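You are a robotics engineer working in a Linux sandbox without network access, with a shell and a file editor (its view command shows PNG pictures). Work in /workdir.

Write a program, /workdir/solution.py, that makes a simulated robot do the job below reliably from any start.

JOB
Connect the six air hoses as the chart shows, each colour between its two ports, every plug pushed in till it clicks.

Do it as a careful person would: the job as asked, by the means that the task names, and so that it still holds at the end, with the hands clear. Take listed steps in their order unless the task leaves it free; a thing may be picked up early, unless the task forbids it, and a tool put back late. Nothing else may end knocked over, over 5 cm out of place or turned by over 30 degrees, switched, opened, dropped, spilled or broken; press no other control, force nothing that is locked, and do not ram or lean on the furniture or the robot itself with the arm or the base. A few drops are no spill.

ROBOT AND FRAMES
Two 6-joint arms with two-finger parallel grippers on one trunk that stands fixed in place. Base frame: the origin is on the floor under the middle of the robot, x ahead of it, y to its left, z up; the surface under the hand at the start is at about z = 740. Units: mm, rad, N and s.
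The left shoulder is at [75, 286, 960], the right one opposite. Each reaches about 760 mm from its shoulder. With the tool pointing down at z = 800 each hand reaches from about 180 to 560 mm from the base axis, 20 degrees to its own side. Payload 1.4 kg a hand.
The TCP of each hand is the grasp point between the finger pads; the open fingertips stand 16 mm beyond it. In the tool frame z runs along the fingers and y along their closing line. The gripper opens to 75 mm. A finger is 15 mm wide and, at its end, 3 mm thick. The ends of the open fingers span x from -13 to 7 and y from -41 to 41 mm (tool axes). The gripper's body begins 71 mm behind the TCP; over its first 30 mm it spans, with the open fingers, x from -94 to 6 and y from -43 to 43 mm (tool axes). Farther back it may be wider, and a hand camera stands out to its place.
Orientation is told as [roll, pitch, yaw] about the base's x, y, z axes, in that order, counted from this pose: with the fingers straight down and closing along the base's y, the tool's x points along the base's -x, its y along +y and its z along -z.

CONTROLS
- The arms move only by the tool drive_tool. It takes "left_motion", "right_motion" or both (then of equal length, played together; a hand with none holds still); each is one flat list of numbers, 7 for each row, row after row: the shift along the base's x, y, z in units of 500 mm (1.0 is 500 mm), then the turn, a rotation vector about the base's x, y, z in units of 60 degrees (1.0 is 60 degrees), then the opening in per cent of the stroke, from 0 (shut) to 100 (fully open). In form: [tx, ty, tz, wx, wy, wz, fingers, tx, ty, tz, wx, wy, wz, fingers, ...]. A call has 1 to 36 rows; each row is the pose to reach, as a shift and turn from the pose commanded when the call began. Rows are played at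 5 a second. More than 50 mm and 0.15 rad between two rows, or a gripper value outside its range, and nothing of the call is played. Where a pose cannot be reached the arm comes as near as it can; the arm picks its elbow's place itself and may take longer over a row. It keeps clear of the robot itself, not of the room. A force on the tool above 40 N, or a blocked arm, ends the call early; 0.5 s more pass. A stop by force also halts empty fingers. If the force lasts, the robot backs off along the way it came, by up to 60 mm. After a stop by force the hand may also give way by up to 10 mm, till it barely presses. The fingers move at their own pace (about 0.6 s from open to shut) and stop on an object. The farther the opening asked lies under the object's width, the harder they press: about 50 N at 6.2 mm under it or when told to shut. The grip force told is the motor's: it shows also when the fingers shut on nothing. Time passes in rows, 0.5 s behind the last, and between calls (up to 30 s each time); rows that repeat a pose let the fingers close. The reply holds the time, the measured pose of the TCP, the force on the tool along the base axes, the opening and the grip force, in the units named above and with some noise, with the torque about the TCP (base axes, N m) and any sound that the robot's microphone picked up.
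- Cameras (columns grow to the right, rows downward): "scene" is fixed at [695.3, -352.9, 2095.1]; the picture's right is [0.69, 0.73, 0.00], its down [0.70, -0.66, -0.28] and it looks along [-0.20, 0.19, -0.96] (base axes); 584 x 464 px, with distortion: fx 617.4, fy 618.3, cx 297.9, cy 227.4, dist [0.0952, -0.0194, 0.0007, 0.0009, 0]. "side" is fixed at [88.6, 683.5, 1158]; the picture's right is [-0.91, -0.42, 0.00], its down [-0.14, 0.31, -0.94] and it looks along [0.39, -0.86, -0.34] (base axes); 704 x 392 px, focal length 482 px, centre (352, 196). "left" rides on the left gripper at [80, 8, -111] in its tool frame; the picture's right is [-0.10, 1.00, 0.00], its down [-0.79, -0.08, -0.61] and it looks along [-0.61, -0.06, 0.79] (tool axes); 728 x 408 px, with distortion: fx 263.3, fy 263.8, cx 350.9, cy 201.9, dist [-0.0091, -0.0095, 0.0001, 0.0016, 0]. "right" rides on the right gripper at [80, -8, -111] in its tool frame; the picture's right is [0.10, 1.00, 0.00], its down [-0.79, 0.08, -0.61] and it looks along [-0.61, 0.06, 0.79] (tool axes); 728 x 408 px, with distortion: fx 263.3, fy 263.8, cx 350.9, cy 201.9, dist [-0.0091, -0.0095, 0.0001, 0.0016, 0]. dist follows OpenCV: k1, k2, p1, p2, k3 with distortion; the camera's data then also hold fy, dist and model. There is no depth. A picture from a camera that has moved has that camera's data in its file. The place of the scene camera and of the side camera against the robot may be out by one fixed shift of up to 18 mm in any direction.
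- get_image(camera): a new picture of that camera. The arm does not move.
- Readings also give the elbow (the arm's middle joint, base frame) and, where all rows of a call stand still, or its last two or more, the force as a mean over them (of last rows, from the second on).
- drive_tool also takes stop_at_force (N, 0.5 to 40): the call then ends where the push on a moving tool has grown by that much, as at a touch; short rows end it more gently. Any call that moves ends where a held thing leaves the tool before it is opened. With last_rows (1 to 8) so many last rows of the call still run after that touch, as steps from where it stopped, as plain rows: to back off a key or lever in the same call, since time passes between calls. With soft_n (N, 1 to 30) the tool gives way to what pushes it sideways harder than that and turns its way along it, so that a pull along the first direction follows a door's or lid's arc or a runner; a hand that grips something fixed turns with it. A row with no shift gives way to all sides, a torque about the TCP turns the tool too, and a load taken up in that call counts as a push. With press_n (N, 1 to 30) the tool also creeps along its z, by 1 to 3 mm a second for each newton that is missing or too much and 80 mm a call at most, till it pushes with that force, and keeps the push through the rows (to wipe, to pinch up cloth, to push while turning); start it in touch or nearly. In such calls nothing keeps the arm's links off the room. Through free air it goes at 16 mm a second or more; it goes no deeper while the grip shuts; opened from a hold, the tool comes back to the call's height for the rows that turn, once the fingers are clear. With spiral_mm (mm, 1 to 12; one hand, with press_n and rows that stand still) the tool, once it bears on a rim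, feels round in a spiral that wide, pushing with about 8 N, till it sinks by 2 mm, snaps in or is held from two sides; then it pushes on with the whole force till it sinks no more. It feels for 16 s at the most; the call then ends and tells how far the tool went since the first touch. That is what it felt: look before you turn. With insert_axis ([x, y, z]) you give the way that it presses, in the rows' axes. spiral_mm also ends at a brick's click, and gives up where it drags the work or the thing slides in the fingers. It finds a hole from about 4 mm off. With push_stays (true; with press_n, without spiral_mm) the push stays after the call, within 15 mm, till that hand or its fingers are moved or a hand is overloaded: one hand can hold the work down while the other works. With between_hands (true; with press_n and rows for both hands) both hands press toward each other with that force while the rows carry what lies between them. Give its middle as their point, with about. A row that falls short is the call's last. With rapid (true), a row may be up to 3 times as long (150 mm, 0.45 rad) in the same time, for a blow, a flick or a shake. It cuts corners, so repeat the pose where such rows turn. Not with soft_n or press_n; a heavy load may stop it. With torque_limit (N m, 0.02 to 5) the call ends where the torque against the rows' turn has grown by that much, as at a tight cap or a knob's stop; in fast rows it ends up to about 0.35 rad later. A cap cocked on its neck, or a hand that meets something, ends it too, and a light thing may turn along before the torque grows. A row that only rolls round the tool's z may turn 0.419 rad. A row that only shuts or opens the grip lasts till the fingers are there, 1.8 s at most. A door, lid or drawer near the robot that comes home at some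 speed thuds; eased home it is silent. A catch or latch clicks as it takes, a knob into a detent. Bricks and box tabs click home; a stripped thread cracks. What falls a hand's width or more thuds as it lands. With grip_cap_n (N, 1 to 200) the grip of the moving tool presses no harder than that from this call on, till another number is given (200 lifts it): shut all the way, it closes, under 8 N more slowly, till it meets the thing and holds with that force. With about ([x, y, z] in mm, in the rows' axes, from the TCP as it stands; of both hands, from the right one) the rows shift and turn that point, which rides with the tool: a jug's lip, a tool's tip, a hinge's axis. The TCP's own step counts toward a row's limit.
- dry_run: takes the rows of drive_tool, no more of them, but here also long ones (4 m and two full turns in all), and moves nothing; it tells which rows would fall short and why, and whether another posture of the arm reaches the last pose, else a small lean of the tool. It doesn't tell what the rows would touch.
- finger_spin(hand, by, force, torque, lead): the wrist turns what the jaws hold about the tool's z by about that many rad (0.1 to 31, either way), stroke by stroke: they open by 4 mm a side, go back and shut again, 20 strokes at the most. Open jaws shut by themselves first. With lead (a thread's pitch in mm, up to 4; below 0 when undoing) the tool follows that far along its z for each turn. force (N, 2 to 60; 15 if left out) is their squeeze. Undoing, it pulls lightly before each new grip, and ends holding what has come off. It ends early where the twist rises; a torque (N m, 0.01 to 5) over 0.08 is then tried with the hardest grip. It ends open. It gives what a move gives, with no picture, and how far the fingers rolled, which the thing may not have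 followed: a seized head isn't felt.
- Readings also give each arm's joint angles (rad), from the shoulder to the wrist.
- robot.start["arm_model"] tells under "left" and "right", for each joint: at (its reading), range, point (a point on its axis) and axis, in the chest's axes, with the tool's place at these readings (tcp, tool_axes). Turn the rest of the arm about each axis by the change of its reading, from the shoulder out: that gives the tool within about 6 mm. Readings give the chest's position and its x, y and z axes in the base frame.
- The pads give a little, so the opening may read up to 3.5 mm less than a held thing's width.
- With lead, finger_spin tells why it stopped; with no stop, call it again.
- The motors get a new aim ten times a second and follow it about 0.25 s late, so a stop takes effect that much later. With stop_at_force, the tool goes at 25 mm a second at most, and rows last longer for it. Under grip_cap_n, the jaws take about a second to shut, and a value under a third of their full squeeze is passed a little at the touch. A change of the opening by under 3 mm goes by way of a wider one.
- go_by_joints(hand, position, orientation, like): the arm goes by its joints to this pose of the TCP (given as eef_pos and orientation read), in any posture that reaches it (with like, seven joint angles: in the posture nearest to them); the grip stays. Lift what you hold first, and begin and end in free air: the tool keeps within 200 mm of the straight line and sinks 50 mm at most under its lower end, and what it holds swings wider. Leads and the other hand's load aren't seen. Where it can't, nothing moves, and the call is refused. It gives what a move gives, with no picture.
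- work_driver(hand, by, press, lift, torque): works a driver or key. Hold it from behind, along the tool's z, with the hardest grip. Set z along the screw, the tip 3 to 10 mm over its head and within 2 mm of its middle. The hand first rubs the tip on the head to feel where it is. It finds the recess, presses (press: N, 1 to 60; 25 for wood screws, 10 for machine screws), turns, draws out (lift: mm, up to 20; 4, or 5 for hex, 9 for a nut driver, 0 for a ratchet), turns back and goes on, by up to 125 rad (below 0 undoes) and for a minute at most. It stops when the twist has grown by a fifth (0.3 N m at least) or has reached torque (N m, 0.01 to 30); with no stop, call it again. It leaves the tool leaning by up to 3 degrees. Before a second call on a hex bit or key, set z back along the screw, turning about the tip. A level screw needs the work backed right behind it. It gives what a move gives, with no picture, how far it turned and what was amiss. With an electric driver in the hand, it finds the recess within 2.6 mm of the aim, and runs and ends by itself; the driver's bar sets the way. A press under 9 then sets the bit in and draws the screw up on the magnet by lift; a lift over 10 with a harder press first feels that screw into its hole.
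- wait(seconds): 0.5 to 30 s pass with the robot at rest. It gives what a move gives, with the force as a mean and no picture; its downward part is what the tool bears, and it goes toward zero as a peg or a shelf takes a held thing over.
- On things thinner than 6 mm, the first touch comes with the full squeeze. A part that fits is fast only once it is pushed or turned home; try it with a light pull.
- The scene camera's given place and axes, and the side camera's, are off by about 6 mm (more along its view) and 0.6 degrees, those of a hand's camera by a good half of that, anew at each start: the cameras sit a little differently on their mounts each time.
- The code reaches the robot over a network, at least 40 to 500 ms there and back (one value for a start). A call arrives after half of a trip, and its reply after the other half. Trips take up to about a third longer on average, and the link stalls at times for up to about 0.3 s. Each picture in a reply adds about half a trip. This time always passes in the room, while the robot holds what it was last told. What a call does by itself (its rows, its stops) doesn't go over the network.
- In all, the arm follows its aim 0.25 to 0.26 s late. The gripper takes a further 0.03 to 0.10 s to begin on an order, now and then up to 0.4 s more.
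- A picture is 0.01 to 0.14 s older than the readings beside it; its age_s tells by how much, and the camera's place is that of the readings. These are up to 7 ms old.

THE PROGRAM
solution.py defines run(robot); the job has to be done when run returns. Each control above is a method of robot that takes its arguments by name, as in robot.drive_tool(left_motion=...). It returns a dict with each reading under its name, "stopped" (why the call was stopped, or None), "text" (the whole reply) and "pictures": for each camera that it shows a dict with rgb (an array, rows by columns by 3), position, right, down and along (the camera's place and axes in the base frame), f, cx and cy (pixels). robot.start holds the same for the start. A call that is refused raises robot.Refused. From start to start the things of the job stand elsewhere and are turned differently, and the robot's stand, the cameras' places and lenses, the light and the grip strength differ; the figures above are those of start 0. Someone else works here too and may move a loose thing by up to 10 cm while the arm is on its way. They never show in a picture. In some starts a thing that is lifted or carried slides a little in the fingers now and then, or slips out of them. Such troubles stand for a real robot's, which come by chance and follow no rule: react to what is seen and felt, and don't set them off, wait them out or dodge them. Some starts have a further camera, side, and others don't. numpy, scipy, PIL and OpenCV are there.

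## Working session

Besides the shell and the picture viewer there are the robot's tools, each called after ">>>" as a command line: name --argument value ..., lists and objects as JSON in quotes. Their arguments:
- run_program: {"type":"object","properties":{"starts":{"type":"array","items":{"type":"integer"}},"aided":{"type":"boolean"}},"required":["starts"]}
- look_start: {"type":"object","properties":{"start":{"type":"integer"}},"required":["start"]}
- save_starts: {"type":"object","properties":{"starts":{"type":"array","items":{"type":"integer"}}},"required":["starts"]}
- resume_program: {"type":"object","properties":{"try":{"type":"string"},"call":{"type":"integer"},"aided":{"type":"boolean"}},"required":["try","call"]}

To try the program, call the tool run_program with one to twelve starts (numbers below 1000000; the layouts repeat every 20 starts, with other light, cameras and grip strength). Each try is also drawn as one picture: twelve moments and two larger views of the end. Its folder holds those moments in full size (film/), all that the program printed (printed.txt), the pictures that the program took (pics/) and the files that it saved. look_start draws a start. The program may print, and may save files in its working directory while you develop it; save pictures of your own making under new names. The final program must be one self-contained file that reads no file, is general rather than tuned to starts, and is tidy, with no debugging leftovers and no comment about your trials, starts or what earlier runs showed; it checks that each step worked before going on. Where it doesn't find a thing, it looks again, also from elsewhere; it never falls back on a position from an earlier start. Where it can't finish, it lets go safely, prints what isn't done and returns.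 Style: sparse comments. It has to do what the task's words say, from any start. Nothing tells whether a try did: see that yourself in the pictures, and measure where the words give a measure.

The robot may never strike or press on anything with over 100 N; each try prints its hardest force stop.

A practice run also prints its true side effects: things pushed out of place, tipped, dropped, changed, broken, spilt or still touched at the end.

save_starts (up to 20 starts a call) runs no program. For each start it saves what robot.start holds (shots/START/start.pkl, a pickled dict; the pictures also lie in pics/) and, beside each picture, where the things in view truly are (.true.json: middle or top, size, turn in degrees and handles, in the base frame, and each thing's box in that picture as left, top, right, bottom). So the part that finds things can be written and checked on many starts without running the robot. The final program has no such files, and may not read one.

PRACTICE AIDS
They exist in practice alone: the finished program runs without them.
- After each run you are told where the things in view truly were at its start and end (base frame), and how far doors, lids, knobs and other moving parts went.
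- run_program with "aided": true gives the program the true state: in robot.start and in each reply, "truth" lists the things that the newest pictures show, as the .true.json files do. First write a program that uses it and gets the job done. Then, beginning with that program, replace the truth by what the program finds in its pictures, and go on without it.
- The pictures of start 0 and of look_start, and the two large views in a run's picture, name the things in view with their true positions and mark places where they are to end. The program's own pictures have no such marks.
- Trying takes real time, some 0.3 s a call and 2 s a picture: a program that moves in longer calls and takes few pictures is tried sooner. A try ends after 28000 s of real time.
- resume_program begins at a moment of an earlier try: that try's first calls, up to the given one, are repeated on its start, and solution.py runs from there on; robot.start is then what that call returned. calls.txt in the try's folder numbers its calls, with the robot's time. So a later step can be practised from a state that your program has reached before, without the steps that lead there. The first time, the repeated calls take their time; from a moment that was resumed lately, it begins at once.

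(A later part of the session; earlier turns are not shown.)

```bash
cd /workdir && cat src/d_hand.py src/e_plan.py
```

```text
RACK_GUESS = np.array([525., 0, 740])
STROKE = 75.
STIFFNESS = np.array([240, 240, 240, 26, 15, 15]) * 1e3
SLACK = np.array([.8, .8, 1.3, .002, .004, .002])


def attitude(pitch, yaw=0., roll=0.):
    """Tool axes with the fingers leaning forward by pitch; degrees."""
    return rot(np.radians(yaw) * EZ) @ rot(np.radians(roll) * EX) @ rot(-np.radians(pitch) * EY) @ DOWN


class Arm:
    """The chain of one arm's joints, in the base frame."""

    def __init__(self, model, chest):
        self.turning = [any(axis) for axis in model['axis']]
        self.axes, self.pivots, self.rest, self.limits = (np.array(model[k], float)[self.turning]
                                                          for k in ('axis', 'point', 'at', 'range'))
        self.tcp, self.tool_axes, self.chest = np.array(model['tcp']), np.array(model['tool_axes']).T, np.array(chest)

    def chain(self, angles):
        """The tool's place and axes, and its shift and turn for a turn of each joint."""
        R, t, axes, pivots = np.eye(3), self.chest, [], []
        for axis, pivot, step in zip(self.axes, self.pivots, rot(self.axes * (angles - self.rest)[:, None])):
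            axes.append(R @ axis)
            pivots.append(R @ pivot + t)
            R = R @ step
            t = pivots[-1] - R @ pivot
        p = R @ self.tcp + t
        return p, R @ self.tool_axes, np.c_[np.cross(axes, p - pivots), axes].T

    def solve(self, angles, shift, turn):
        """Joint angles that shift and turn the tool so from the given ones, and by how much they miss."""
        p, R, J = self.chain(angles)
        goal, weight = (p + shift, turn @ R), np.r_[1, 1, 1, 200, 200, 200]
        for _ in range(40):
            miss = np.r_[goal[0] - p, turn_of(goal[1] @ R.T)] * weight
            if np.linalg.norm(miss) < .1:
                break
            A = J * weight[:, None]
            step = np.linalg.solve(A.T @ A + 200 * np.eye(6), A.T @ miss)
            angles = np.clip(angles + step * min(1, .3 / abs(step).max()), *(self.limits + [.05, -.05]).T)
            p, R, J = self.chain(angles)
        return angles, np.linalg.norm(miss)


class Hand:
    """One arm with its camera. A Kalman filter learns from each picture how far its readings are off."""

    def __init__(self, robot, side, rack):
        self.robot, self.side, self.rack = robot, side, rack
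        self.sign = 1 if side == 'left' else -1
        self.reply = robot.start
        self.arm = Arm(robot.start['arm_model'][side], robot.start['chest position'])
        self.aim = self.read()
        self.opening = STROKE
        self.snapped = False
        view = View(robot.start['pictures'][side])
        self.told_mount = self.aim[1].T @ (view.p - self.aim[0])
        self.mount_axes = self.aim[1].T @ view.R
        self.mount = self.told_mount.copy()
        # rack origin, joint offsets, sag, camera seat (shift, turn) and the slack of the present pose
        self.error = np.zeros(24)
        self.spread = np.diag(np.r_[40, 120, 3, [.025] * 6, [.02] * 3, [3.] * 3, [.006] * 3, SLACK] ** 2)
        self.seen_from = self.aim[0]
        self.lost = True

    def read(self):
        return (np.array(self.reply[self.side + '_eef_pos'], float),
                Rotation.from_euler('xyz', self.reply[self.side + '_orientation']).as_matrix() @ DOWN)

    @property
    def angles(self):
        return np.array(self.reply[self.side + '_joint angles'], float)[self.arm.turning]

    @property
    def width(self):
        return self.reply[self.side + '_gripper_width']

    @property
    def force(self):
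        return np.array(self.reply[self.side + '_contact_force'], float)

    def slopes(self, angles):
        """How the camera's shift and turn depend on the error terms."""
        _, R, J = self.arm.chain(angles)
        J[:3] -= skew(R @ self.told_mount) @ J[3:]
        return np.c_[np.eye(6)[:, :3], J, (J * -J[2] / 300)[:, 1:4], np.kron(np.eye(2), R), np.eye(6)]

    def true_pose(self, p, R, angles):
        d = self.slopes(angles) @ self.error
        axes = rot(d[3:]) @ R
        return p + R @ self.told_mount - RACK_GUESS + d[:3] - axes @ self.mount, axes

    def pose(self):
        """Where the tool truly is, as well as that is known."""
        return self.true_pose(*self.read(), self.angles)

    def reading_for(self, p, R):
        """The reading at which the tool would truly have this pose, and by how much the arm falls short."""
        (aim_p, aim_R), angles, short = self.read(), self.angles, 0.
        for last in (False, True):
            true_p, true_R = self.true_pose(aim_p, aim_R, angles)
            aim_p, aim_R = aim_p + p - true_p, R @ true_R.T @ aim_R
            if not last:
                angles, short = self.arm.solve(angles, p - true_p, R @ true_R.T)
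        return (aim_p, aim_R), short

    def reaches(self, p, R, spare=8.):
        outward = unit((p + RACK_GUESS - self.arm.pivots[1] - self.arm.chest) * [1, 1, 0])
        return self.reading_for(p + spare * outward, R)[1] < 1

    def loosen(self, share):
        keep = np.r_[np.ones(18), np.full(6, np.sqrt(1 - share))]
        self.error *= keep
        self.spread = self.spread * np.outer(keep, keep) + np.diag(np.r_[np.zeros(18), share * SLACK ** 2])

    def look(self):
        """A picture, placed in the rack frame, with the tool's pose as tcp and axes."""
        view = View(self.robot.get_image(camera=self.side)['pictures'][self.side])
        here = self.read()[0]
        self.loosen(min(1, .15 + np.linalg.norm(here - self.seen_from) / 100))
        self.seen_from = here
        J = self.slopes(self.angles)
        d, doubt = J @ self.error, J @ self.spread @ J.T
        p0, R0 = view.p, view.R = view.p - RACK_GUESS + d[:3], rot(d[3:]) @ view.R
        rough = np.sqrt(doubt[3:, 3:].trace()) > .012
        known = self.rack.locate(view, doubt, 190 if self.lost else 25 if rough else 4)
        if known is None and not self.lost and not rough:
            known = self.rack.locate(view, doubt, 25)
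        if known is not None:
            gain = self.spread @ J.T @ np.linalg.inv(doubt)
            self.error += gain @ np.r_[view.p - p0, turn_of(view.R @ R0.T)]
            self.spread -= gain @ (doubt - np.linalg.inv(np.linalg.inv(doubt) + known)) @ gain.T
            self.lost = False
        view.placed = known is not None
        view.axes = view.R @ self.mount_axes.T
        view.tcp = view.p - view.axes @ self.mount
        view.width = self.width
        return paint_colours(view)

    def drive(self, aims, opening=None, step=40., hold=0, **options):
        """Plays rows through the aims, which are poses in the readings' terms; False if it was stopped."""
        if opening is not None:
            self.opening = opening
        path, (p0, R0) = [], self.aim
        for p, R in aims:
            turn = turn_of(R @ R0.T)
            count = max(1, int(np.ceil(max(np.linalg.norm(p - p0) / step, np.linalg.norm(turn) / .13))))
            path += [(p0 + (p - p0) * k / count, rot(turn * k / count) @ R0) for k in range(1, count + 1)]
            p0, R0 = p, R
        path += path[-1:] * hold
        for first in range(0, len(path), 36):
            rows = [np.r_[(p - self.aim[0]) / 500, turn_of(R @ self.aim[1].T) * 3 / np.pi, self.opening / STROKE * 100]
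                    for p, R in path[first:first + 36]]
            self.reply = self.robot.drive_tool(**{self.side + '_motion': np.ravel(rows).tolist()}, **options)
            self.aim = path[first + len(rows) - 1]
            self.snapped |= any(line.startswith('heard') and ('snap' in line or 'click' in line)
                                for line in self.reply['text'].splitlines())
            if self.reply['stopped']:
                self.aim = self.read()
                return False
        return True

    def lag(self):
        p, R = self.read()
        return np.r_[self.aim[0] - p, turn_of(self.aim[1] @ R.T)]

    def go(self, *poses, **options):
        return self.drive([self.reading_for(p, R)[0] for p, R in poses], **options)

    def fly(self, *poses, **options):
        """Goes through free air, where a large lag can only mean that the aim was lost track of."""
        for _ in range(3):
            arrived = self.go(*poses, **options)
            if arrived and np.linalg.norm(self.lag() * [1, 1, 1, 200, 200, 200]) < 10:
                return True
            self.aim, poses = self.read(), poses[-1:]
        return False

    def steered(self, p, R):
        """The aim that brings the tool to a near pose if it goes on trailing as it does now."""
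        true_p, true_R = self.pose()
        return self.aim[0] + p - true_p, R @ true_R.T @ self.aim[1]

    def steer(self, p, R, step=6., **options):
        return self.drive([self.steered(p, R)], step=step, **options)

    def shift(self, by, **options):
        return self.drive([(self.aim[0] + by, self.aim[1])], **options)

    def grip(self, opening):
        return self.drive([self.aim], opening=opening, hold=1)

    def loaded(self, aim, force, at):
        """The aim that keeps the soft arm at the given one while a point of the tool pushes with force."""
        _, R, J = self.arm.chain(self.angles)
        give = J @ (J.T @ np.r_[force, np.cross(R @ at, force)] / STIFFNESS)
        return aim[0] + give[:3], rot(give[3:]) @ aim[1]

    def gauge_fingers(self, views):
        """Finds the camera's seat on the hand from where the fingertips show."""
        tips = [(view, side, uv) for view in views for side, uv in finger_tips(view, self.mount)]
        if len(tips) < 3 or np.ptp([side * view.width / 2 for view, side, _ in tips]) < 50:
            return False

        def misses(mount):
            return np.ravel([view.pixels(((FINGER_TIP + [0, view.width / 2, 0]) * [1, side, 1] - mount) @ self.mount_axes) - uv
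                             for view, side, uv in tips])

        fit = least_squares(lambda m: np.r_[misses(m), (m - self.told_mount) / 15], self.mount, loss='soft_l1', f_scale=.4)
        if np.sort(abs(misses(fit.x)))[max(5, len(tips) * 3 // 2 - 1)] > 1.:
            return False
        self.mount = fit.x
        return True


PITCH = 24.
CORNER = np.array([6., 0, 15.5])
BLADE_Z, BLADE_FRONT, BLADE_THICK = [-56, -48, -15, 16], [-94, -58, -32, -9], [25, 23, 8.5, 3]


def blade_points(inner, outer):
    """Points in the tool frame that fill what the fingers sweep between two half openings."""
    points = []
    for z in (14.5, 10, 5, 0, -6, -12, -18, -25, -32, -39):
        for x in np.arange(6, np.interp(z, BLADE_Z, BLADE_FRONT) - 1, -5):
            points += [(x, side * y, z) for side in (1, -1)
                       for y in np.arange(outer + np.interp(z, BLADE_Z, BLADE_THICK) - .5, inner, -2.5)]
    return np.array(points)


def hull_points(opening):
    """Points on the outside of the fingers, the gripper's body and its camera (tool frame)."""
    z = np.linspace(16, -56, 19)
    half = opening / 2 + np.interp(z, BLADE_Z, BLADE_THICK)
    points = [np.c_[np.interp(z, BLADE_Z, BLADE_FRONT), side * half * share, z] for side in (1, -1) for share in (1, .5)]
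    points += [np.c_[np.full(19, 7), side * half, z] for side in (1, -1)]
    points.append([(x, y, -71) for x in np.linspace(-94, 6, 6) for y in np.linspace(-45, 45, 7)])
    points.append([(x, y, -88) for x in (60, 82, 104) for y in (-30, 0, 30)])
    return np.vstack(points)


def intrusion(points, filled):
    """How deep the points come into the table, the rack or the plugs in its ports."""
    x, y, z = points.T
    top = np.where(abs(y) < 115, 99, np.where(abs(abs(y) - 300) < 28, 117, 0))
    depth = [-z - 1, np.minimum.reduce([x + 8, 332 - abs(y), 8 - z]), np.minimum.reduce([x + 3, 328 - abs(y), 77 - z]),
             np.minimum(x - 2, top - z)]
    depth += [np.minimum(x + 42, RADIUS + 1.5 - np.hypot(y - PORTS[port], z - HOLE_Z)) for port in filled]
    return max(0., np.max(depth))


class Scene:
    """Pictures of one moment, and the loose plugs in them with their hoses."""

    def __init__(self, views, colours=COLOURS):
        self.views, self.traces = views, {}
        self.plugs = []
        for plug in find_plugs(views, colours):
            on_a_hose = plug.score < .55 and any(
                other.colour == plug.colour and np.linalg.norm(self.way(other, 100)[:, :3] - plug.p, axis=1).min() < 8
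                for other in self.plugs)
            if plug.score > .42 and not on_a_hose and self.traced(plug)[12][1][0] < 9:
                self.plugs.append(plug)

    def traced(self, plug):
        if plug not in self.traces:
            self.traces[plug] = trace(self.views, plug, 1.1 * HOSE)
        return self.traces[plug]

    def way(self, plug, length=150.):
        return course(self.traced(plug)[:int(length / STEP) + 15])[:int(length / STEP)]

    def is_left(self, plug):
        """Whether the plug is the left one of its hose, laid as a plain U that opens to the rack."""
        yaws = course(self.traced(plug)[:int(.75 * HOSE / STEP)])[:, 3]
        return yaws[-1] > yaws[0]

    def mate(self, plug):
        """The other plug of this one's hose and how doubtful that is; it is sought at the hose's end too."""
        steps = self.traced(plug)
        links = [(link_cost(steps, other)[0] + max(0, .55 - other.score), other) for other in self.plugs
                 if other is not plug and other.colour == plug.colour]
        best = min(links, key=lambda link: link[0], default=(np.inf, None))
        if best[0] > .4:
            end = course(steps[:int(HOSE / STEP) + 1])[-1]
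            guess = np.r_[end[:3] + TAIL * heading(end[3]), end[3], 0]
            guess[2] = max(guess[2], RADIUS)
            other = Plug(plug.colour, *refine_plug(self.views, plug.colour, guess, np.array([9, 9, 4, .3, .12])))
            doubt = link_cost(steps, other)[0] + max(0, .55 - other.score)
            if other.score > .2 and doubt < best[0] - .1:
                best = doubt, other
        return best

    def clutter(self, points, plug):
        """For each point, how surely a hose or plug other than this one's near part is there."""
        own = np.vstack([plug.at(np.array([NOSE, BODY])), self.way(plug)[:, :3]])
        seen, least = np.zeros((len(COLOURS), len(points))), np.ones((len(COLOURS), len(points)))
        for view in self.views:
            scale = view.K[0, 0] / ((plug.p - view.p) @ view.R[:, 2])
            mask, line = np.zeros(view.free.shape, np.uint8), np.round(np.clip(view.project(own), -1e4, 1e4)).astype(np.int32)
            cv2.polylines(mask, [line], False, 1, int(abs(scale) * 7 + 2))
            cv2.polylines(mask, [line[1:3]], False, 1, int(abs(scale) * 15 + 2))
            uv = view.project(points)
            sight = view.sample(uv, view.free) * view.inside(uv)
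            clear = sight * (1 - view.sample(uv, mask.astype(np.float32)))
            drop = (view.p[2] / np.maximum(view.p[2] - points[:, 2], 1))
            before_table = view.p[0] + (points[:, 0] - view.p[0]) * drop < -9
            for k, colour in enumerate(COLOURS):
                value = view.sample(uv, view.maps[colour])
                valid = clear if colour == plug.colour or colour == 'black' else sight
                least[k] = np.minimum(least[k], np.maximum(value, 1 - valid))
                seen[k] = np.maximum(seen[k], value * valid * (before_table | (colour == 'red')))
        return np.clip(np.minimum(seen, least).max(0) * 2 - .6, 0, 1)


class Grasp:
    """The tool's pose on a plug: pitch and roll to its axis, and where along it the fingertips come."""

    def __init__(self, plug, along=-9., pitch=PITCH, roll=0., opening=22., aside=0.):
        self.plug, self.along, self.pitch, self.roll, self.opening, self.aside = plug, along, pitch, roll, opening, aside
        frame = rot(plug.pose[3] * EZ) @ rot(-plug.pose[4] * EY)
        self.R = frame @ attitude(pitch, 0, roll)
        under = frame @ rot(np.radians(roll) * EX) @ [0, aside, -6.2]
        self.p = plug.at(along) + under - self.R @ CORNER
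        lowest = self.p[2] + (self.R @ CORNER)[2] - abs(self.R[2, 1]) * (opening / 2 + 1.5)
        self.p = self.p - self.R[:, 2] * max(0, .3 - lowest)

    def on(self, plug):
        return Grasp(plug, self.along, self.pitch, self.roll, self.opening, self.aside)


def best_grasp(scene, plug, filled):
    """The grasp whose fingers meet the least on their way, and its cost."""
    grasps = [Grasp(plug, along, pitch, roll, opening, aside) for along in (-9., -12.5) for pitch in (PITCH, 30.)
              for roll in (0., -14., 14.) for opening, aside in ((24., 0.), (18., 0.), (21., 3.), (21., -3.))]
    blades = {opening: blade_points(1, opening / 2) for opening in (24., 18., 21.)}
    points = [grasp.p + blades[grasp.opening] @ grasp.R.T for grasp in grasps]
    cells, index = np.unique(np.round(np.vstack(points) / 1.5), axis=0, return_inverse=True)
    met = np.split(scene.clutter(cells * 1.5, plug)[index.ravel()], np.cumsum([len(p) for p in points]))
    for grasp, hits, places in zip(grasps, met, points):
        grasp.met = (hits * np.where(places[:, 2] < plug.p[2] + 9, 1, .4)).sum()
        grasp.hit = intrusion(grasp.p + hull_points(grasp.opening) @ grasp.R.T, filled)
        grasp.cost = (grasp.met + 4 * grasp.hit + .3 * (grasp.along != -9) + .6 * (grasp.pitch != PITCH)
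                      + 1.2 * (grasp.roll != 0) + .4 * (grasp.opening != 24) + .4 * (grasp.aside != 0))
    return sorted(grasps, key=lambda grasp: grasp.cost)
```

```bash
cd /workdir && cat src/f_job.py dbg.py dev.py sv.py cv_.py
```

```text
HELD = 12.4


def seated(colour, port):
    return Plug(colour, [-BODY - .5, PORTS[port], HOLE_Z, 0, -.045], 1.)


class Job:
    def __init__(self, robot):
        self.rack = Rack()
        self.hands = [Hand(robot, side, self.rack) for side in ('left', 'right')]
        self.hand = None
        self.places = {line: (PORTS[line[1]] + PORTS[line[2]]) / 2 for line in CHART}
        self.troubles = {line: 0 for line in CHART}

    def park(self, hand):
        p, R = hand.read()
        aims = [(p + [-30, 0, 890 - p[2]], R)] if p[2] < 880 else []
        hand.drive(aims + [(np.array([330, 350. * hand.sign, 1000]), attitude(0))], step=48)

    def use(self, hand):
        if self.hand not in (None, hand):
            self.park(self.hand)
        self.hand = hand
        return hand

    def by_side(self, y):
        """The hands, the nearer to this place first; the working hand is favoured."""
        y = y - self.hands[0].error[1]
        return sorted(self.hands, key=lambda hand: -hand.sign * y - 45 * (hand is self.hand))

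    def prepare(self, hand):
        """Finds the rack with this hand's camera, and the fingertips in its picture."""
        self.use(hand)
        for x, y, z, pitch in ((380, 120, 900, 18), (350, 40, 910, 20), (380, 200, 900, 18), (400, 80, 930, 10)):
            hand.drive([(np.array([x, y * hand.sign, z], float), attitude(pitch))], opening=0)
            if hand.look().placed:
                break
        else:
            return False
        views = []
        for x, y, z in ((-150, 330, 150), (-110, 400, 140), (-190, 250, 160), (-170, 150, 170), (-140, 380, 190)):
            hand.fly((np.array([x, y * hand.sign, z], float), attitude(0)), opening=STROKE)
            views.append(hand.look())
            hand.grip(35)
            views.append(hand.look())
            if hand.gauge_fingers(views):
                break
        print(' fingers', len(views), hand.mount, hand.told_mount)  # dbg
        return True

    def views_about(self, y, x=-215., z=175.):
        hand = self.use(self.by_side(y)[0])
        places = sorted((y + 80, y - 80), key=lambda place: abs(place - hand.pose()[0][1]))
        views = []
        for place in places:
            hand.fly((np.array([x, place, z]), attitude(0)), opening=0, step=48)
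            views.append(hand.look())
        return views

    def locate_hoses(self, views):
        scene = Scene(views)
        for colour in COLOURS:
            ys = sorted((plug.p[1] for plug in scene.plugs if plug.colour == colour), reverse=True)
            lines = [line for line in CHART if line[0] == colour]
            if len(ys) >= 2 * len(lines) - 1:
                self.places[lines[-1]], self.places[lines[0]] = np.mean(ys[-2:]), np.mean(ys[:2])
        print(' places', list(self.places.values()))  # dbg

    def free_ports(self, line):
        return sorted((port for port in line[1:] if port not in self.rack.filled), key=PORTS.get)

    def options(self, scene, line):
        """The loose plugs in the scene that may go to a port of this line, each with its port."""
        colour, ports = line[0], self.free_ports(line)
        twin = next((other for other in CHART if other[0] == colour and other is not line), None)
        twin_ports = self.free_ports(twin) if twin else []
        loose = [plug for plug in scene.plugs if plug.colour == colour]
        if len(ports) == 1:
            doubt, plug = scene.mate(seated(colour, next(port for port in line[1:] if port not in ports)))
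            print(' mate', doubt, plug and plug.pose, plug and plug.score)  # dbg
            if doubt < .5:
                return [(plug, ports[0])]
            return [(plug, ports[0]) for plug in loose[:1] if not twin_ports]
        if len(twin_ports) == 1:
            taken = scene.mate(seated(colour, next(port for port in twin[1:] if port not in twin_ports)))
            loose = [plug for plug in loose if taken[0] < .5 and plug is not taken[1]]
        elif twin_ports:
            loose = [plug for plug in loose if abs(plug.p[1] - self.places[line]) < abs(plug.p[1] - self.places[twin])]
        return [(plug, ports[int(scene.is_left(plug))]) for plug in loose]

    def seek(self, line):
        """Looks where the hose was last, then from elsewhere; gives the scene and the options in it."""
        y = self.places[line]
        for y, x in ((y, -215), (y + 40, -170), (y - 60, -260), (240, -215), (0, -215), (-240, -215)):
            TAG[0] = 'survey'  # dbg
            scene = Scene(self.views_about(np.clip(y, -290, 290), x), [line[0]])
            options = self.options(scene, line)
            if options:
                return scene, options
        return None, []

    def hand_for(self, grasp, port):
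        goal = np.array([-22., PORTS[port], 55]), attitude(grasp.pitch)
        for hand in self.by_side((grasp.p[1] + 2 * PORTS[port]) / 3):
            if hand.reaches(grasp.p, grasp.R) and hand.reaches(*goal, spare=14):
                return hand

    def pick(self, hand, grasp):
        """Grips the plug; gives the place of its nose in the tool frame, or None."""
        TAG[0] = 'pick'  # dbg
        plug = grasp.plug
        hand.fly((grasp.p + [-10, 0, 95], grasp.R), (grasp.p + 52 * EZ, grasp.R), opening=grasp.opening)
        view = hand.look()
        plug = Plug(plug.colour, *refine_plug([view], plug.colour, plug.pose - [0, 0, 0, 0, .045],
                                              np.array([2, 2, .8, .08, .03])))
        print(' hover', plug.pose, plug.score)  # dbg
        if plug.score < min(.35, grasp.plug.score - .15):
            return None
        grasp = grasp.on(plug)
        hand.go((grasp.p + 15 * EZ, grasp.R), step=15)
        hand.look()
        if not hand.steer(grasp.p, grasp.R):
            return None
        short = hand.pose()[0] - grasp.p
        print(' short', short)  # dbg
        if short[2] > 1:
            hand.shift(-min(short[2], 3) * EZ)
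        hand.grip(0)
        hand.look()  # dbg
        if abs(hand.width - HELD) > 1:
            print(' bad width', hand.width)  # dbg
            hand.grip(grasp.opening)
            return None
        p, R = hand.pose()
        return R.T @ (plug.at(NOSE) - p) * [1, 0, 1]

    def holds(self, hand):
        return abs(hand.width - HELD) < 1.2

    def insert(self, hand, port, nose, pitch):
        """Carries the held plug to the port and pushes it in till it snaps."""
        TAG[0] = 'insert ' + port  # dbg
        R = attitude(pitch)
        hole = np.array([0, PORTS[port], HOLE_Z])

        def at(x, y=0., z=0.):
            return hole + [x, y, z] - R @ nose, R

        def pressing(aim, depth, force):
            return hand.loaded((aim[0] + depth * EX, aim[1]), force * EX, nose)

        p0, R0 = hand.pose()
        back = min(p0[0] - 8, -75) - p0[0]
        way = [(p0 + [back, 0, 10], R0), (np.r_[p0[0] + back, p0[1], 85], R0), at(-35, 0, 28), at(-24), at(-15)]
        if not hand.go(*way, step=25) or not self.holds(hand):
            return False
        hand.snapped = False
        for y, z in ((0, 0), (0, 2.2), (0, -2.2), (2.2, 0), (-2.2, 0)):
            hand.look()
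            hand.steer(*at(-8, y, z), step=4)
            hand.steer(*at(-3, y, z), step=3)
            hand.look()
            p, Q = hand.pose(); print(' nose at', p + Q @ nose - hole)  # dbg
            aim = hand.steered(*at(0, y, z))
            hand.drive([pressing(aim, 2, 1), pressing(aim, 8, 10)], step=4)
            p, Q = hand.pose()
            print(' entered', p + Q @ nose - hole)  # dbg
            if (p + Q @ nose)[0] > 6:
                for force in (23, 29, 34):
                    if hand.snapped or not hand.drive([pressing(aim, 12, force)], step=5):
                        break
                p, Q = hand.pose(); print(' pushed', p + Q @ nose - hole, force, hand.snapped)  # dbg
            if hand.snapped:
                hand.drive([pressing(aim, 12, 0)], step=15)
                return True
            hand.go(at(0, y, z), at(-20, y, z), at(-14), step=12)
            if not self.holds(hand):
                break
        return False

    def let_go(self, hand):
        hand.grip(23)
        p, R = hand.pose()
        hand.go((p - 45 * R[:, 2], R), (np.r_[min(p[0] - 40, -90), p[1], 140], R), step=30)

    def lay_down(self, hand):
        p, R = hand.pose()
        x = min(p[0], -110)
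        hand.go((np.r_[x, p[1], max(p[2], 70)], R), (np.r_[x, p[1], 26], R), step=20)

    def advance(self, line):
        """Tries to connect one more plug of the line's hose."""
        scene, options = self.seek(line)
        plans = []
        for plug, port in options:
            for grasp in best_grasp(scene, plug, self.rack.filled)[:24]:
                hand = self.hand_for(grasp, port)
                if hand:
                    plans.append((grasp.cost + abs(plug.p[1] - PORTS[port]) / 60 - 4 * plug.score, grasp, port, hand))
                    print(' plan', line, port, hand.side, 'plug', plug.pose, 'score %.2f cost %.1f met %.1f hit %.1f' % (plug.score, grasp.cost, grasp.met, grasp.hit), grasp.along, grasp.pitch, grasp.roll, grasp.opening, grasp.aside)  # dbg
                    break
        if not plans:
            return False
        _, grasp, port, hand = min(plans, key=lambda plan: plan[0])
        if grasp.cost > 6 and len(self.free_ports(line)) == 2 and not self.troubles[line]:
            return False
        self.use(hand)
        nose = self.pick(hand, grasp)
        if nose is not None:
            print(' nose', nose)  # dbg
            if self.insert(hand, port, nose, grasp.pitch):
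                self.rack.filled.add(port)
                others = [plug.p[1] for plug, _ in options if plug is not grasp.plug] or [PORTS[port]]
                self.places[line] = (np.clip(others[0], PORTS[port] - 150, PORTS[port] + 150) * 2 + PORTS[port]) / 3
            elif self.holds(hand):
                self.lay_down(hand)
        self.let_go(hand)
        print('R', port, hand.side[0], 'cost %.1f' % grasp.cost, 'picked' if nose is not None else 'MISSED', 'in' if port in self.rack.filled else 'FAILED', 't=%.0f' % hand.reply['clock'])  # dbg
        return port in self.rack.filled

    def work(self):
        for hand in self.hands[::-1]:
            self.park(hand)
        views = []
        for hand in self.hands[::-1]:
            if not self.prepare(hand):
                return
            views += self.views_about(160 * hand.sign)
        self.locate_hoses(views)
        order = [CHART[k] for k in ORDER]
        while True:
            lines = [line for line in order if self.free_ports(line) and self.troubles[line] < 3]
            if not lines:
                break
            line = min(lines, key=lambda line: self.troubles[line] - 2.5 * (len(self.free_ports(line)) == 1))
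            if not self.advance(line):
                self.troubles[line] += 1
        for y in (-160, 160):  # dbg
            self.views_about(y)  # dbg


ORDER = (0, 1, 2, 5, 3, 4)


def run(robot):
    job = Job(robot)
    job.work()
    job.park(job.hand)
    for colour, *ports in CHART:
        for port in ports:
            if port not in job.rack.filled:
                print('Not done: no %s plug is in port %s.' % (colour, port))


import pickle, time
LOG = []; DR = []
_out = open('debug.txt', 'w')
_print = print
def print(*a):
    _print(*a, file=_out, flush=True)
    if not str(a[0]).startswith(' '): _print(*a)
np.set_printoptions(precision=1, suppress=True, linewidth=200)
def rpy(R): return np.degrees(Rotation.from_matrix(R @ DOWN).as_euler('xyz'))
_look, _drive = Hand.look, Hand.drive
def look(self, *a, **k):
    t = time.process_time()
    v = _look(self, *a, **k)
    LOG.append(dict(n=len(LOG), side=self.side, rgb=cv2.imencode('.png', v.rgb.astype(np.uint8))[1], view={k: x for k, x in v.__dict__.items() if k not in ('rgb', 'maps', 'free')}, mount=self.mount.copy(),
                    reply={k: x for k, x in self.reply.items() if k not in ('pictures', 'arm_model')}, filled=set(self.rack.filled), error=self.error.copy(), tag=TAG[0], truth=TRUTH[0]))
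    print('  look', len(LOG) - 1, 'call', CALLS[0], self.side, 'marks', None if v.marks is None else len(v.marks[0]), 'tcp', v.tcp, rpy(v.axes), 'slack', self.error[18:21], self.error[21:] * 57.3, 'cpu %.1f' % (time.process_time() - t))
    return v
def drive(self, aims, *a, **k):
    ok = _drive(self, aims, *a, **k)
    r = self.reply; p, R = self.pose()
    DR.append(dict(call=CALLS[0], side=self.side, tag=TAG[0], aim=self.aim, read=self.read(), pose=(p, R), lag=self.lag(), J=self.arm.chain(self.angles)[2], F=self.force, T=r[self.side + '_torque'], q=r[self.side + '_joint angles'], text=r['text'], w=self.width))
    extra = [l for l in r['text'].split('\n') if not l.startswith(('left_', 'right_', 'chest', 'clock', 'left joints', 'right joints', 'stop'))]
    print('  drive call', CALLS[0], 't=%.1f' % r['clock'], self.side, 'at', p, rpy(R), 'lag', self.lag()[:3], self.lag()[3:] * 57.3, 'F', self.force, 'w', self.width, r[self.side + '_finger_force'], k or '', (r['stopped'] or '')[:90], extra or '')
    return ok
Hand.look, Hand.drive = look, drive
TAG = ['']; CALLS = [0]; TRUTH = [None]
class Spy:
    def __init__(s, r): s._r = r
    def __getattr__(s, n):
        f = getattr(s._r, n)
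        if n not in ('drive_tool', 'get_image', 'wait', 'dry_run', 'go_by_joints'): return f
        def g(**k):
            out = f(**k); CALLS[0] += 1
            if out.get('truth'): TRUTH[0] = out['truth']
            return out
        return g
_run = run
def run(robot):
    try:
        _run(Spy(robot))
    finally:
        pickle.dump(LOG, open('log.pkl', 'wb')); pickle.dump(DR, open('drives.pkl', 'wb'))
import glob, pickle, time, json, sys
for f in sorted(glob.glob('/workdir/src/*.py')): exec(compile(open(f).read(), f, 'exec'))
np.set_printoptions(precision=2,suppress=True,linewidth=180)
def save(name, im, k=1):
    im=np.clip(im,0,255).astype(np.uint8)
    if k!=1: im=cv2.resize(im,None,fx=k,fy=k,interpolation=cv2.INTER_CUBIC if k>1 else cv2.INTER_AREA)
    cv2.imwrite('/workdir/v/'+name+'.png', im[:,:,::-1] if im.ndim==3 else im)
def tile(ims,n):
    h=max(i.shape[0] for i in ims); w=max(i.shape[1] for i in ims)
    ims=[np.pad(i,((0,h-i.shape[0]),(0,w-i.shape[1]),(0,0))) for i in ims]
    while len(ims)%n: ims.append(np.zeros_like(ims[0]))
    return np.vstack([np.hstack(ims[i:i+n]) for i in range(0,len(ims),n)])
def load(run):
    L=pickle.load(open(f'/workdir/runs/{run}/log.pkl','rb')); out=[]
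    for l in L:
        v=View.__new__(View); v.__dict__.update(l['view']); v.rgb=cv2.imdecode(l['rgb'],1).astype(np.float32); v.log=l; out.append(v)
    return out
def up(v): return np.ascontiguousarray(v.rgb[::-1,::-1])
def draw(v,plugs,k=2):
    im=cv2.resize(np.clip(v.rgb,0,255).astype(np.uint8),None,fx=k,fy=k,interpolation=cv2.INTER_CUBIC)
    T=[]
    for p in plugs:
        u=(v.project(p.at(np.array([-TAIL,0,NOSE])))+.5)*k-.5; u=[tuple(int(round(a)) for a in b) for b in u]
        cv2.line(im,u[0],u[2],(0,255,0),1); cv2.circle(im,u[2],2,(255,0,255),-1); T.append((u[1],'%.2f'%p.score))
    im=np.ascontiguousarray(im[::-1,::-1])
    for u,t in T: cv2.putText(im,t,(im.shape[1]-u[0]+8,im.shape[0]-u[1]),0,.45,(255,255,255))
    return im
def truth_plugs(T):
    out=[]
    for t in (T['things'] if isinstance(T,dict) else T):
        if 'plug' in t['name']:
            yaw=np.radians(t['yaw']+90); tl=np.radians(t['tilt']); a=np.array([np.cos(yaw)*np.sin(tl),np.sin(yaw)*np.sin(tl),np.cos(tl)])
            out.append((t['name'].split()[0],np.array(t['centre']),a))
    return out
from dev import *
run=sys.argv[1]; V=load(run)
sel=sys.argv[2]
if sel=='s': idx=[i for i,v in enumerate(V) if v.log['tag']=='survey' and V[i-1].log['tag']!='survey']+[len(V)-3,len(V)-2]
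else: idx=[int(a) for a in sel.split(',')]
idx=idx[int(sys.argv[3]):int(sys.argv[4])] if len(sys.argv)>4 else idx
ims=[]
for i in idx:
    v=V[i]; im=up(v); im=np.clip(im*165/np.percentile(im,85),0,255).astype(np.uint8)[70:, 104:624].copy()
    cv2.putText(im,'%d t=%.0f %s'%(i,v.log['reply']['clock'],v.log['tag']),(4,14),0,.5,(0,255,0),1); ims.append(im)
save('a',tile(ims,3))
from dev import *
# close views round the fingers: run, indices
ims=[]
for arg in sys.argv[1:]:
    run,sel=arg.split(':'); V=load(run)
    for i in [int(a) for a in sel.split(',')]:
        v=V[i]; u=v.project(v.tcp+v.axes@[0,0,22]); im=cv2.getRectSubPix(v.rgb,(156,140),(float(u[0]),float(u[1])))
        im=cv2.resize(im[::-1,::-1],None,fx=2,fy=2,interpolation=cv2.INTER_CUBIC)
        im=np.clip(255*(np.clip(im,0,255)/np.percentile(v.rgb,90)*.8)**.75,0,255).astype(np.uint8)
        cv2.putText(im,'%s %d t=%.0f %s w%.1f'%(run[9:],i,v.log['reply']['clock'],v.log['tag'],v.width),(4,14),0,.45,(0,255,0),1); ims.append(im)
save('a',tile(ims,5))
```

```bash
cd /workdir && ls runs && python sv.py 006_start14 s 0 12
```

```text
002_start0
003_start1
003_start14
003_start4
003_start7
004_start4
005_start4
006_start0
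006_start1
006_start14
006_start4
006_start5
006_start9
```

View /workdir/v/a.png

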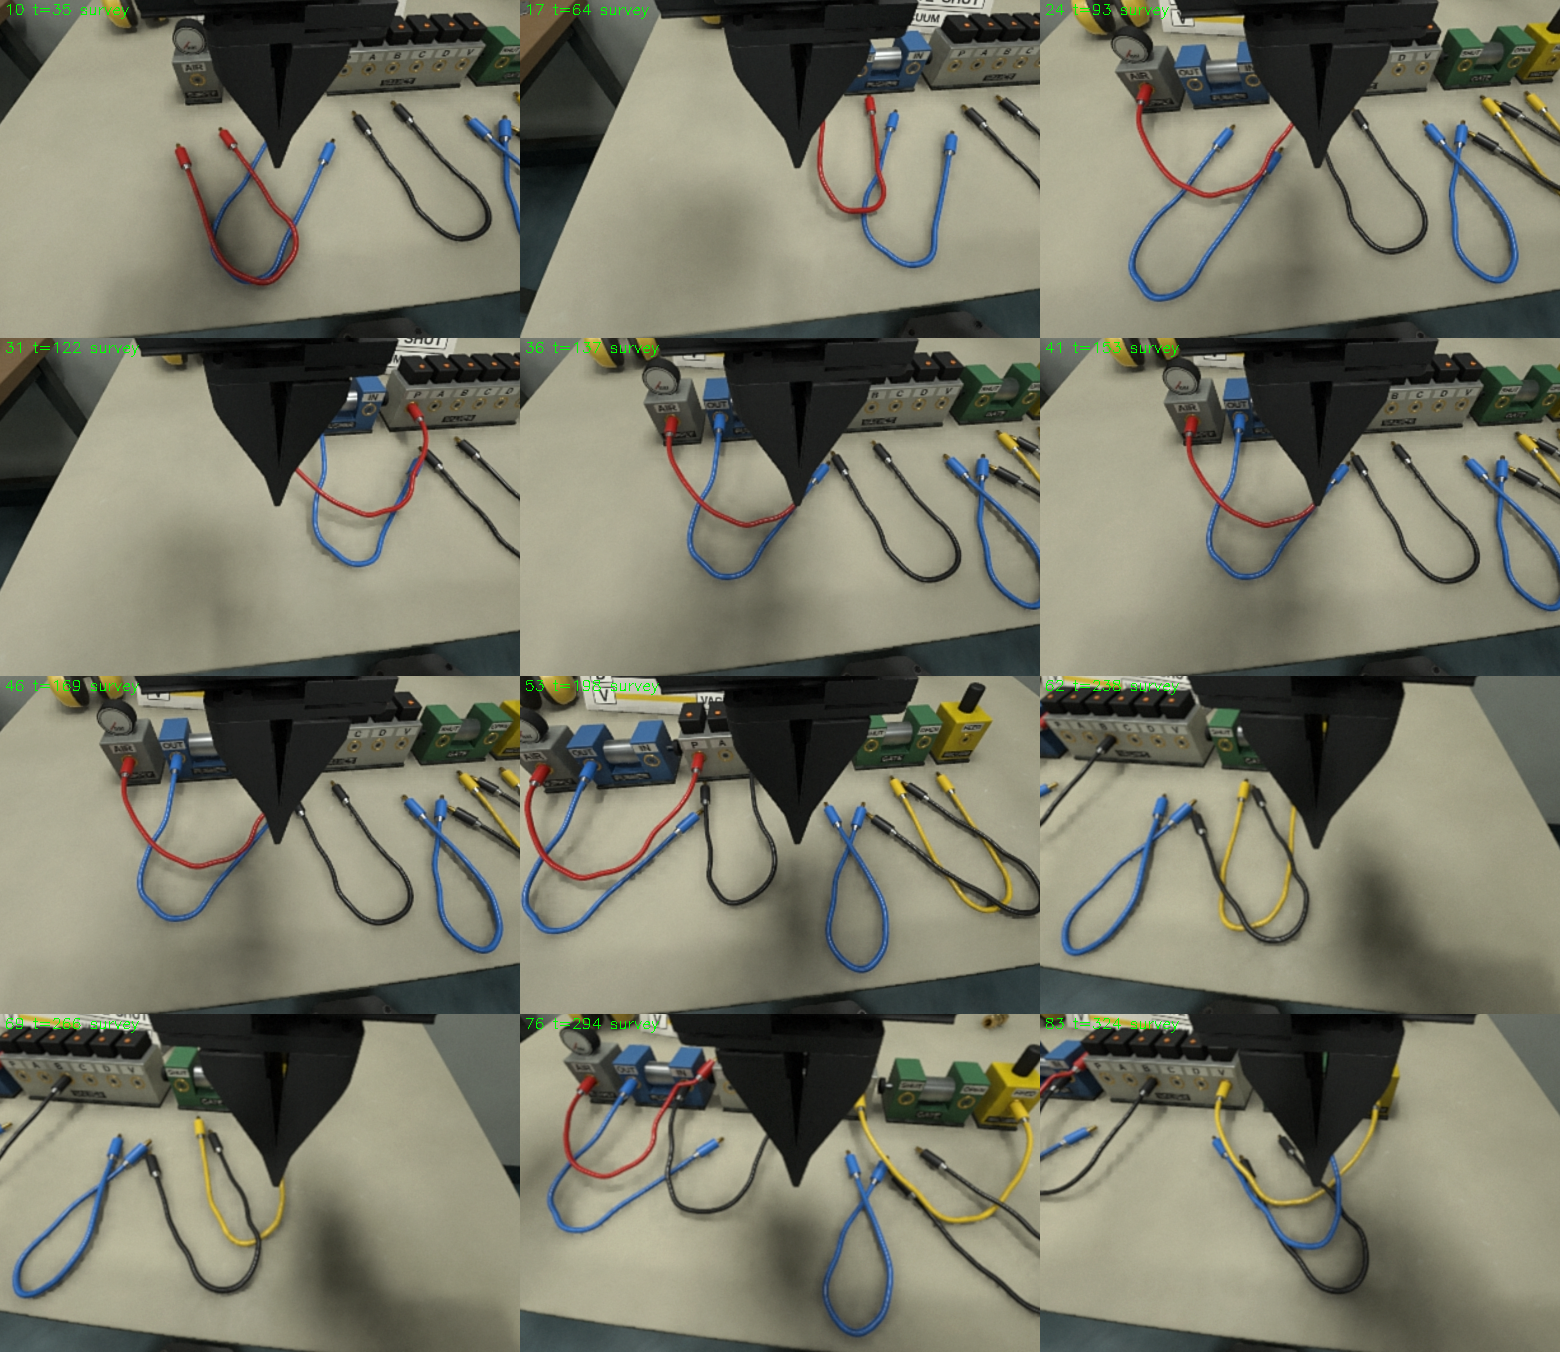

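View /workdir/start0/pics/000_scene.png

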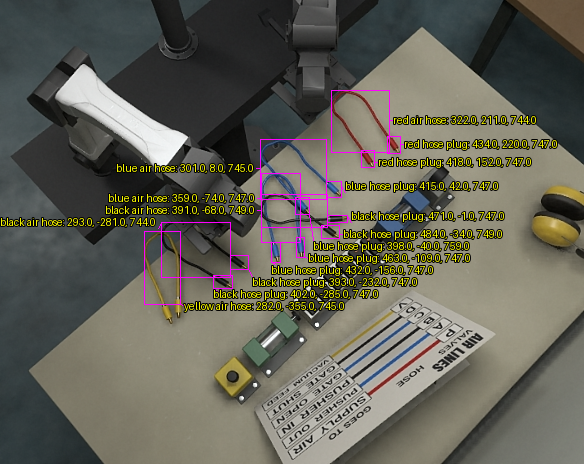

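```bash
cd /workdir && for s in 5 9 1 0 14 4; do echo == $s; grep -E "^R |nose at|entered|pushed|^ nose" runs/006_start$s/debug.txt | awk '/^R /{print buf "\n" $0; buf=""; next}{buf=buf "|" $0}' | grep -B1 -E "FAILED" | cut -c1-600; done
```

```text
== 5
| nose [-28.3  -0.   24.2]| nose at [-4.9 -5.9 -2.6]| entered [ 3.4 -9.3 -2.7]| nose at [-6.5 -4.4 -1.2]| entered [ 3.2 -9.1  0.5]| nose at [-5.1 -3.3 -4.7]| entered [ 3.4 -8.4 -5.1]| nose at [-6.  -2.7 -2.4]| entered [ 3.6 -7.3 -3.5]| nose at [-6.7 -4.1 -2.9]| entered [ 3.1 -8.1 -2.6]
R SHUT r cost 14.0 picked FAILED t=328
== 9
| nose [-26.9   0.   23.9]| nose at [-2.4 -0.1 -1.3]| entered [ 7.9 -0.3  0.8]| pushed [ 9.1  1.  -1.1] 29 False| nose at [-1.9  0.1  2.5]| entered [ 8.1 -0.   0.9]| pushed [ 9.8  1.8 -0.7] 29 False| nose at [-3.8 -0.8 -2.5]| entered [ 3.4 -1.  -3.3]| nose at [-3.4  2.7  0. ]| entered [8.7 1.  0.7]| pushed [ 8.5  0.6 -0.4] 29 False| nose at [-4.1 -1.7 -0.1]| entered [ 3.4 -1.1 -0.3]
R AIR l cost 0.0 picked FAILED t=104
--
| nose [-28.1  -0.   27. ]
R IN l cost 37.7 picked FAILED t=243
--

R P l cost 46.4 MISSED FAILED t=499

R P l cost 49.4 MISSED FAILED t=510
== 1

R V r cost 43.9 MISSED FAILED t=198

R V r cost 47.2 MISSED FAILED t=215
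| nose [-30.7   0.   22.9]
R V r cost 7.9 picked FAILED t=242
--
| nose [-29.4   0.   25.2]| nose at [-2.8  0.8  0.2]| entered [ 9.1 -1.6  0.3]| pushed [24.6 -5.   4.9] 34 False| nose at [-4.2  1.9  1.6]| entered [14.  -2.3  7.3]| pushed [25.7 -5.9  6.3] 34 False| nose at [-4.9  1.5 -4.1]| entered [14.  -2.4  1.7]| pushed [19.1 -5.2 -3.5] 34 False| nose at [-3.1  3.  -0.1]| entered [14.2  0.6  5. ]| pushed [25.  -5.4  4.5] 34 False| nose at [-3.3 -2.8 -1. ]| entered [16.6 -1.6  4.1]| pushed [24.5 -4.9  4.5] 34 False
R D r cost 0.0 picked FAILED t=422
--

R D r cost 40.4 MISSED FAILED t=618
| nose [-30.6  -0.   32.6]| nose at [-7.8  3.1 -4.2]| entered [ 2.7 -1.3 -5.3]| nose at [-5.8  0.6 -0. ]| entered [ 2.9 -0.3 -0.7]| nose at [-6.9  0.9 -4. ]| entered [ 2.9  0.6 -4.9]| nose at [-6.1  3.  -1.4]| entered [ 2.9  1.6 -3.7]| nose at [-7.5 -0.7 -2. ]| entered [ 6.1 -2.2 -2.3]| pushed [-4.1 -2.5 -9.8] 29 False
R D r cost 42.3 picked FAILED t=703
== 0

R IN l cost 24.9 MISSED FAILED t=177

R IN l cost 20.5 MISSED FAILED t=202

R IN r cost 0.9 MISSED FAILED t=237
--

R SHUT r cost 9.7 MISSED FAILED t=410

R SHUT r cost 15.5 MISSED FAILED t=429
--

R OUT l cost 84.2 MISSED FAILED t=482
== 14

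R A l cost 35.1 MISSED FAILED t=135

R A l cost 33.0 MISSED FAILED t=151

R A l cost 34.2 MISSED FAILED t=167
--
| nose [-27.7   0.   31.6]| nose at [ -5.8 -12.5  -1.8]| entered [ 3.8 -6.9 -2.2]| nose at [ -6.3 -11.9   1.3]| entered [ 3.8 -7.1  0.2]| nose at [ -5.5 -11.1  -3.7]| entered [ 3.7 -7.  -3.9]| nose at [ -5.7 -11.1  -0.5]| entered [ 3.9 -6.  -2.7]| nose at [ -5.7 -11.5  -0.6]| entered [ 3.8 -7.2 -2.3]
R C l cost 14.8 picked FAILED t=398

R C l cost 48.6 MISSED FAILED t=422
| nose [-28.4   0.   26.3]
R C l cost 38.2 picked FAILED t=447
--

R D l cost 17.9 MISSED FAILED t=532
| nose [-24.6  -0.   35. ]
R D l cost 61.1 picked FAILED t=550
== 4
```

```bash
cd /workdir && awk '/^R /{n++} n==0' runs/006_start9/debug.txt | tail -42 | cut -c1-260
```

```text
  drive call 43 t=59.1 left at [-41.5 300.7  57. ] [  0.  -25.7   0.1] lag [-7.  -0.9 -1.2] [-0.1  1.7 -0.2] F [-2.2 -0.2  1.2] w 12.4 59.8 {'step': 12}  
  look 17 call 44 left marks 15 tcp [-40.6 301.1  56.8] [  0.1 -25.8   0.1] slack [-0.3 -0.1  0.6] [-0.1  0.2 -0. ] cpu 0.1
  drive call 45 t=60.5 left at [-42.7 300.   58.7] [ -0.  -24.3  -0.3] lag [-6.6 -0.8 -1.8] [-0.   2.1  0.1] F [-2.5  0.  -0.5] w 12.4 60.3 {'step': 4}  
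  drive call 46 t=61.8 left at [-36.3 299.6  58.6] [  0.  -23.9  -0. ] lag [-7.7 -0.5 -2.4] [-0.1  1.9  0.1] F [-1.7  0.5  0.2] w 12.4 60.4 {'step': 3}  
  look 18 call 47 left marks 15 tcp [-35.8 299.6  57.8] [  0.1 -23.8  -0.1] slack [-0.1  0.3  0.6] [-0.1  0.3  0. ] cpu 0.1
 nose at [-1.9  0.1  2.5]
  drive call 48 t=65.2 left at [-26.2 299.8  57. ] [  0.5 -23.7   0. ] lag [22.3 -0.4 11.4] [-0.5 -5.3  0.4] F [-7.8  1.3 -4.4] w 12.4 59.9 {'step': 4}  
 entered [ 8.1 -0.   0.9]
  drive call 49 t=67.9 left at [-18.9 301.5  57.2] [  0.7 -23.6   0.4] lag [58.3 -2.3 27.8] [ -0.6 -14.1   0.5] F [-19.1  -1.9   5.7] w 12.4 59.8 {'step': 5}  
  drive call 50 t=69.4 left at [-24.2 301.   56.4] [  0.9 -22.1   0.7] lag [0. 0. 0.] [0. 0. 0.] F [-0.1 -0.8  0.1] w 12.4 60.1 {'step': 5} stopped in row 4 (left hand): the force on the tool passed its limit at 40 N (the readings 
 pushed [ 9.8  1.8 -0.7] 29 False
  drive call 51 t=70.9 left at [-41.1 300.2  57.1] [  0.1 -25.9   0.1] lag [-7.4 -0.3 -1.3] [-0.1  1.9 -0.1] F [-3.   0.5 -0.4] w 12.4 60.0 {'step': 12}  
  look 19 call 52 left marks 15 tcp [-40.5 300.2  56.4] [  0.1 -25.9   0.1] slack [-0.2  0.3  0.6] [-0.1  0.3  0. ] cpu 0.1
  drive call 53 t=72.2 left at [-42.8 301.2  53.8] [ -0.  -24.2   0.3] lag [-6.9 -1.5 -1.3] [-0.   2.1 -0.4] F [-1.6  0.   0.6] w 12.4 59.8 {'step': 4}  
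  drive call 54 t=73.4 left at [-38.2 299.7  53.4] [  0.1 -24.1  -0.2] lag [-6.1 -1.3 -1.1] [-0.1  2.2 -0.2] F [-2.6  0.6  0.7] w 12.4 59.8 {'step': 3}  
  look 20 call 55 left marks 15 tcp [-37.7 299.2  52.4] [  0.2 -24.1  -0.3] slack [-0.3  0.   0.5] [-0.1  0.2 -0. ] cpu 0.1
 nose at [-3.8 -0.8 -2.5]
  drive call 56 t=76.9 left at [-30.5 299.2  54. ] [  0.1 -21.6  -0.2] lag [28.4 -0.6 11.3] [-0.1 -7.   0.5] F [-10.9   1.    0.7] w 12.4 60.2 {'step': 4}  
 entered [ 3.4 -1.  -3.3]
  drive call 57 t=78.9 left at [-41.1 300.3  55.9] [ -0.1 -25.6  -0. ] lag [-7.3 -0.5 -0.2] [0.  1.7 0.1] F [-2.7 -0.1  0.6] w 12.4 60.1 {'step': 12}  
  look 21 call 58 left marks 16 tcp [-40.8 300.1  54.9] [ -0.  -25.7  -0.1] slack [-0.5 -0.1  0.4] [-0.1  0.1 -0. ] cpu 0.1
  drive call 59 t=80.2 left at [-42.1 301.5  56.9] [ -0.  -24.2   0.1] lag [-7.6  0.3 -1.2] [ 0.1  1.8 -0. ] F [-3.7  0.4  0.8] w 12.4 60.0 {'step': 4}  
  drive call 60 t=81.4 left at [-37.6 303.3  55.7] [  0.1 -24.1   0.1] lag [-7.3 -0.9 -1. ] [ 0.   1.9 -0.2] F [-2.8  0.2 -0.1] w 12.4 59.8 {'step': 3}  
  look 22 call 61 left marks 15 tcp [-37.4 302.1  55.1] [  0.2 -24.2   0. ] slack [-0.6 -0.5  0.5] [-0.   0.1 -0.1] cpu 0.1
 nose at [-3.4  2.7  0. ]
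  drive call 62 t=84.9 left at [-25.6 301.1  56.9] [ -0.4 -23.5   0. ] lag [22.2 -0.  10.5] [ 0.4 -5.3  0.4] F [-8.5 -1.1 -2.3] w 12.4 59.9 {'step': 4}  
 entered [8.7 1.  0.7]
  drive call 63 t=87.7 left at [-19.8 300.9  57.2] [ -0.1 -23.2   0. ] lag [59.6  0.6 26.5] [  0.3 -14.6   0.9] F [-29.5   1.5   5.9] w 12.4 60.1 {'step': 5}  
  drive call 64 t=89.2 left at [-25.3 300.6  57. ] [ -0.1 -21.5  -0. ] lag [0. 0. 0.] [0. 0. 0.] F [-1.5 -0.5  1.1] w 12.4 60.2 {'step': 5} stopped in row 4 (left hand): the force on the tool passed its limit at 44 N (the readings 
 pushed [ 8.5  0.6 -0.4] 29 False
  drive call 65 t=90.8 left at [-40.8 300.4  56.5] [ -0.  -25.8  -0.1] lag [-7.7 -0.6 -0.8] [-0.   1.9  0.1] F [-2.9  1.1  0.1] w 12.4 60.2 {'step': 12}  
  look 23 call 66 left marks 15 tcp [-39.6 301.2  55.7] [  0.1 -25.9  -0. ] slack [-0.2  0.1  0.6] [-0.1  0.2  0. ] cpu 0.1
  drive call 67 t=92.3 left at [-41.5 297.7  56.2] [ -0.  -24.1  -0. ] lag [-8.4 -0.3 -1. ] [0.  1.9 0.1] F [-3.4  0.8  0.4] w 12.4 60.0 {'step': 4}  
  drive call 68 t=93.5 left at [-38.2 298.2  55.9] [ -0.1 -24.    0.2] lag [-7.7 -0.8 -1. ] [ 0.1  1.9 -0.1] F [-2.4  0.4  0.4] w 12.4 60.7 {'step': 3}  
  look 24 call 69 left marks 15 tcp [-37.9 298.3  55. ] [  0.1 -24.2   0.1] slack [-0.5  0.2  0.4] [-0.1  0.1 -0. ] cpu 0.1
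 nose at [-4.1 -1.7 -0.1]
  drive call 70 t=97.0 left at [-30.6 298.7  56.6] [  0.5 -22.3  -0. ] lag [27.  -1.8 11.1] [-0.3 -6.6  0.2] F [-11.    1.    0.7] w 12.4 59.7 {'step': 4}  
 entered [ 3.4 -1.1 -0.3]
  drive call 71 t=99.0 left at [-41.8 299.4  56.7] [ -0.1 -25.9  -0.2] lag [-6.7  0.5 -1. ] [0.  1.9 0.2] F [-2.2  0.7  0.3] w 12.4 59.5 {'step': 12}  
  drive call 72 t=101.1 left at [-103.2  300.3   25.8] [  0.1 -27.6  -0.4] lag [-6.9 -1.1  0.1] [-0.2  1.8  0.1] F [-0.5 -0.3  1.9] w 12.4 59.9 {'step': 20}  
  drive call 73 t=102.4 left at [-103.3  299.6   26. ] [  0.1 -27.7  -0.2] lag [-6.8 -0.3 -0.1] [-0.2  1.8 -0. ] F [-0.3  0.9  0.5] w 23.4 0.0 {'opening': 23, 'hold': 1}  
  drive call 74 t=104.2 left at [-139.   299.4  138.9] [ -0.1 -29.1  -0.3] lag [-4.4  0.1  0.9] [0.2 1.4 0.2] F [-0.1  0.2 -1.8] w 23.4 0.0 {'step': 30}  
```

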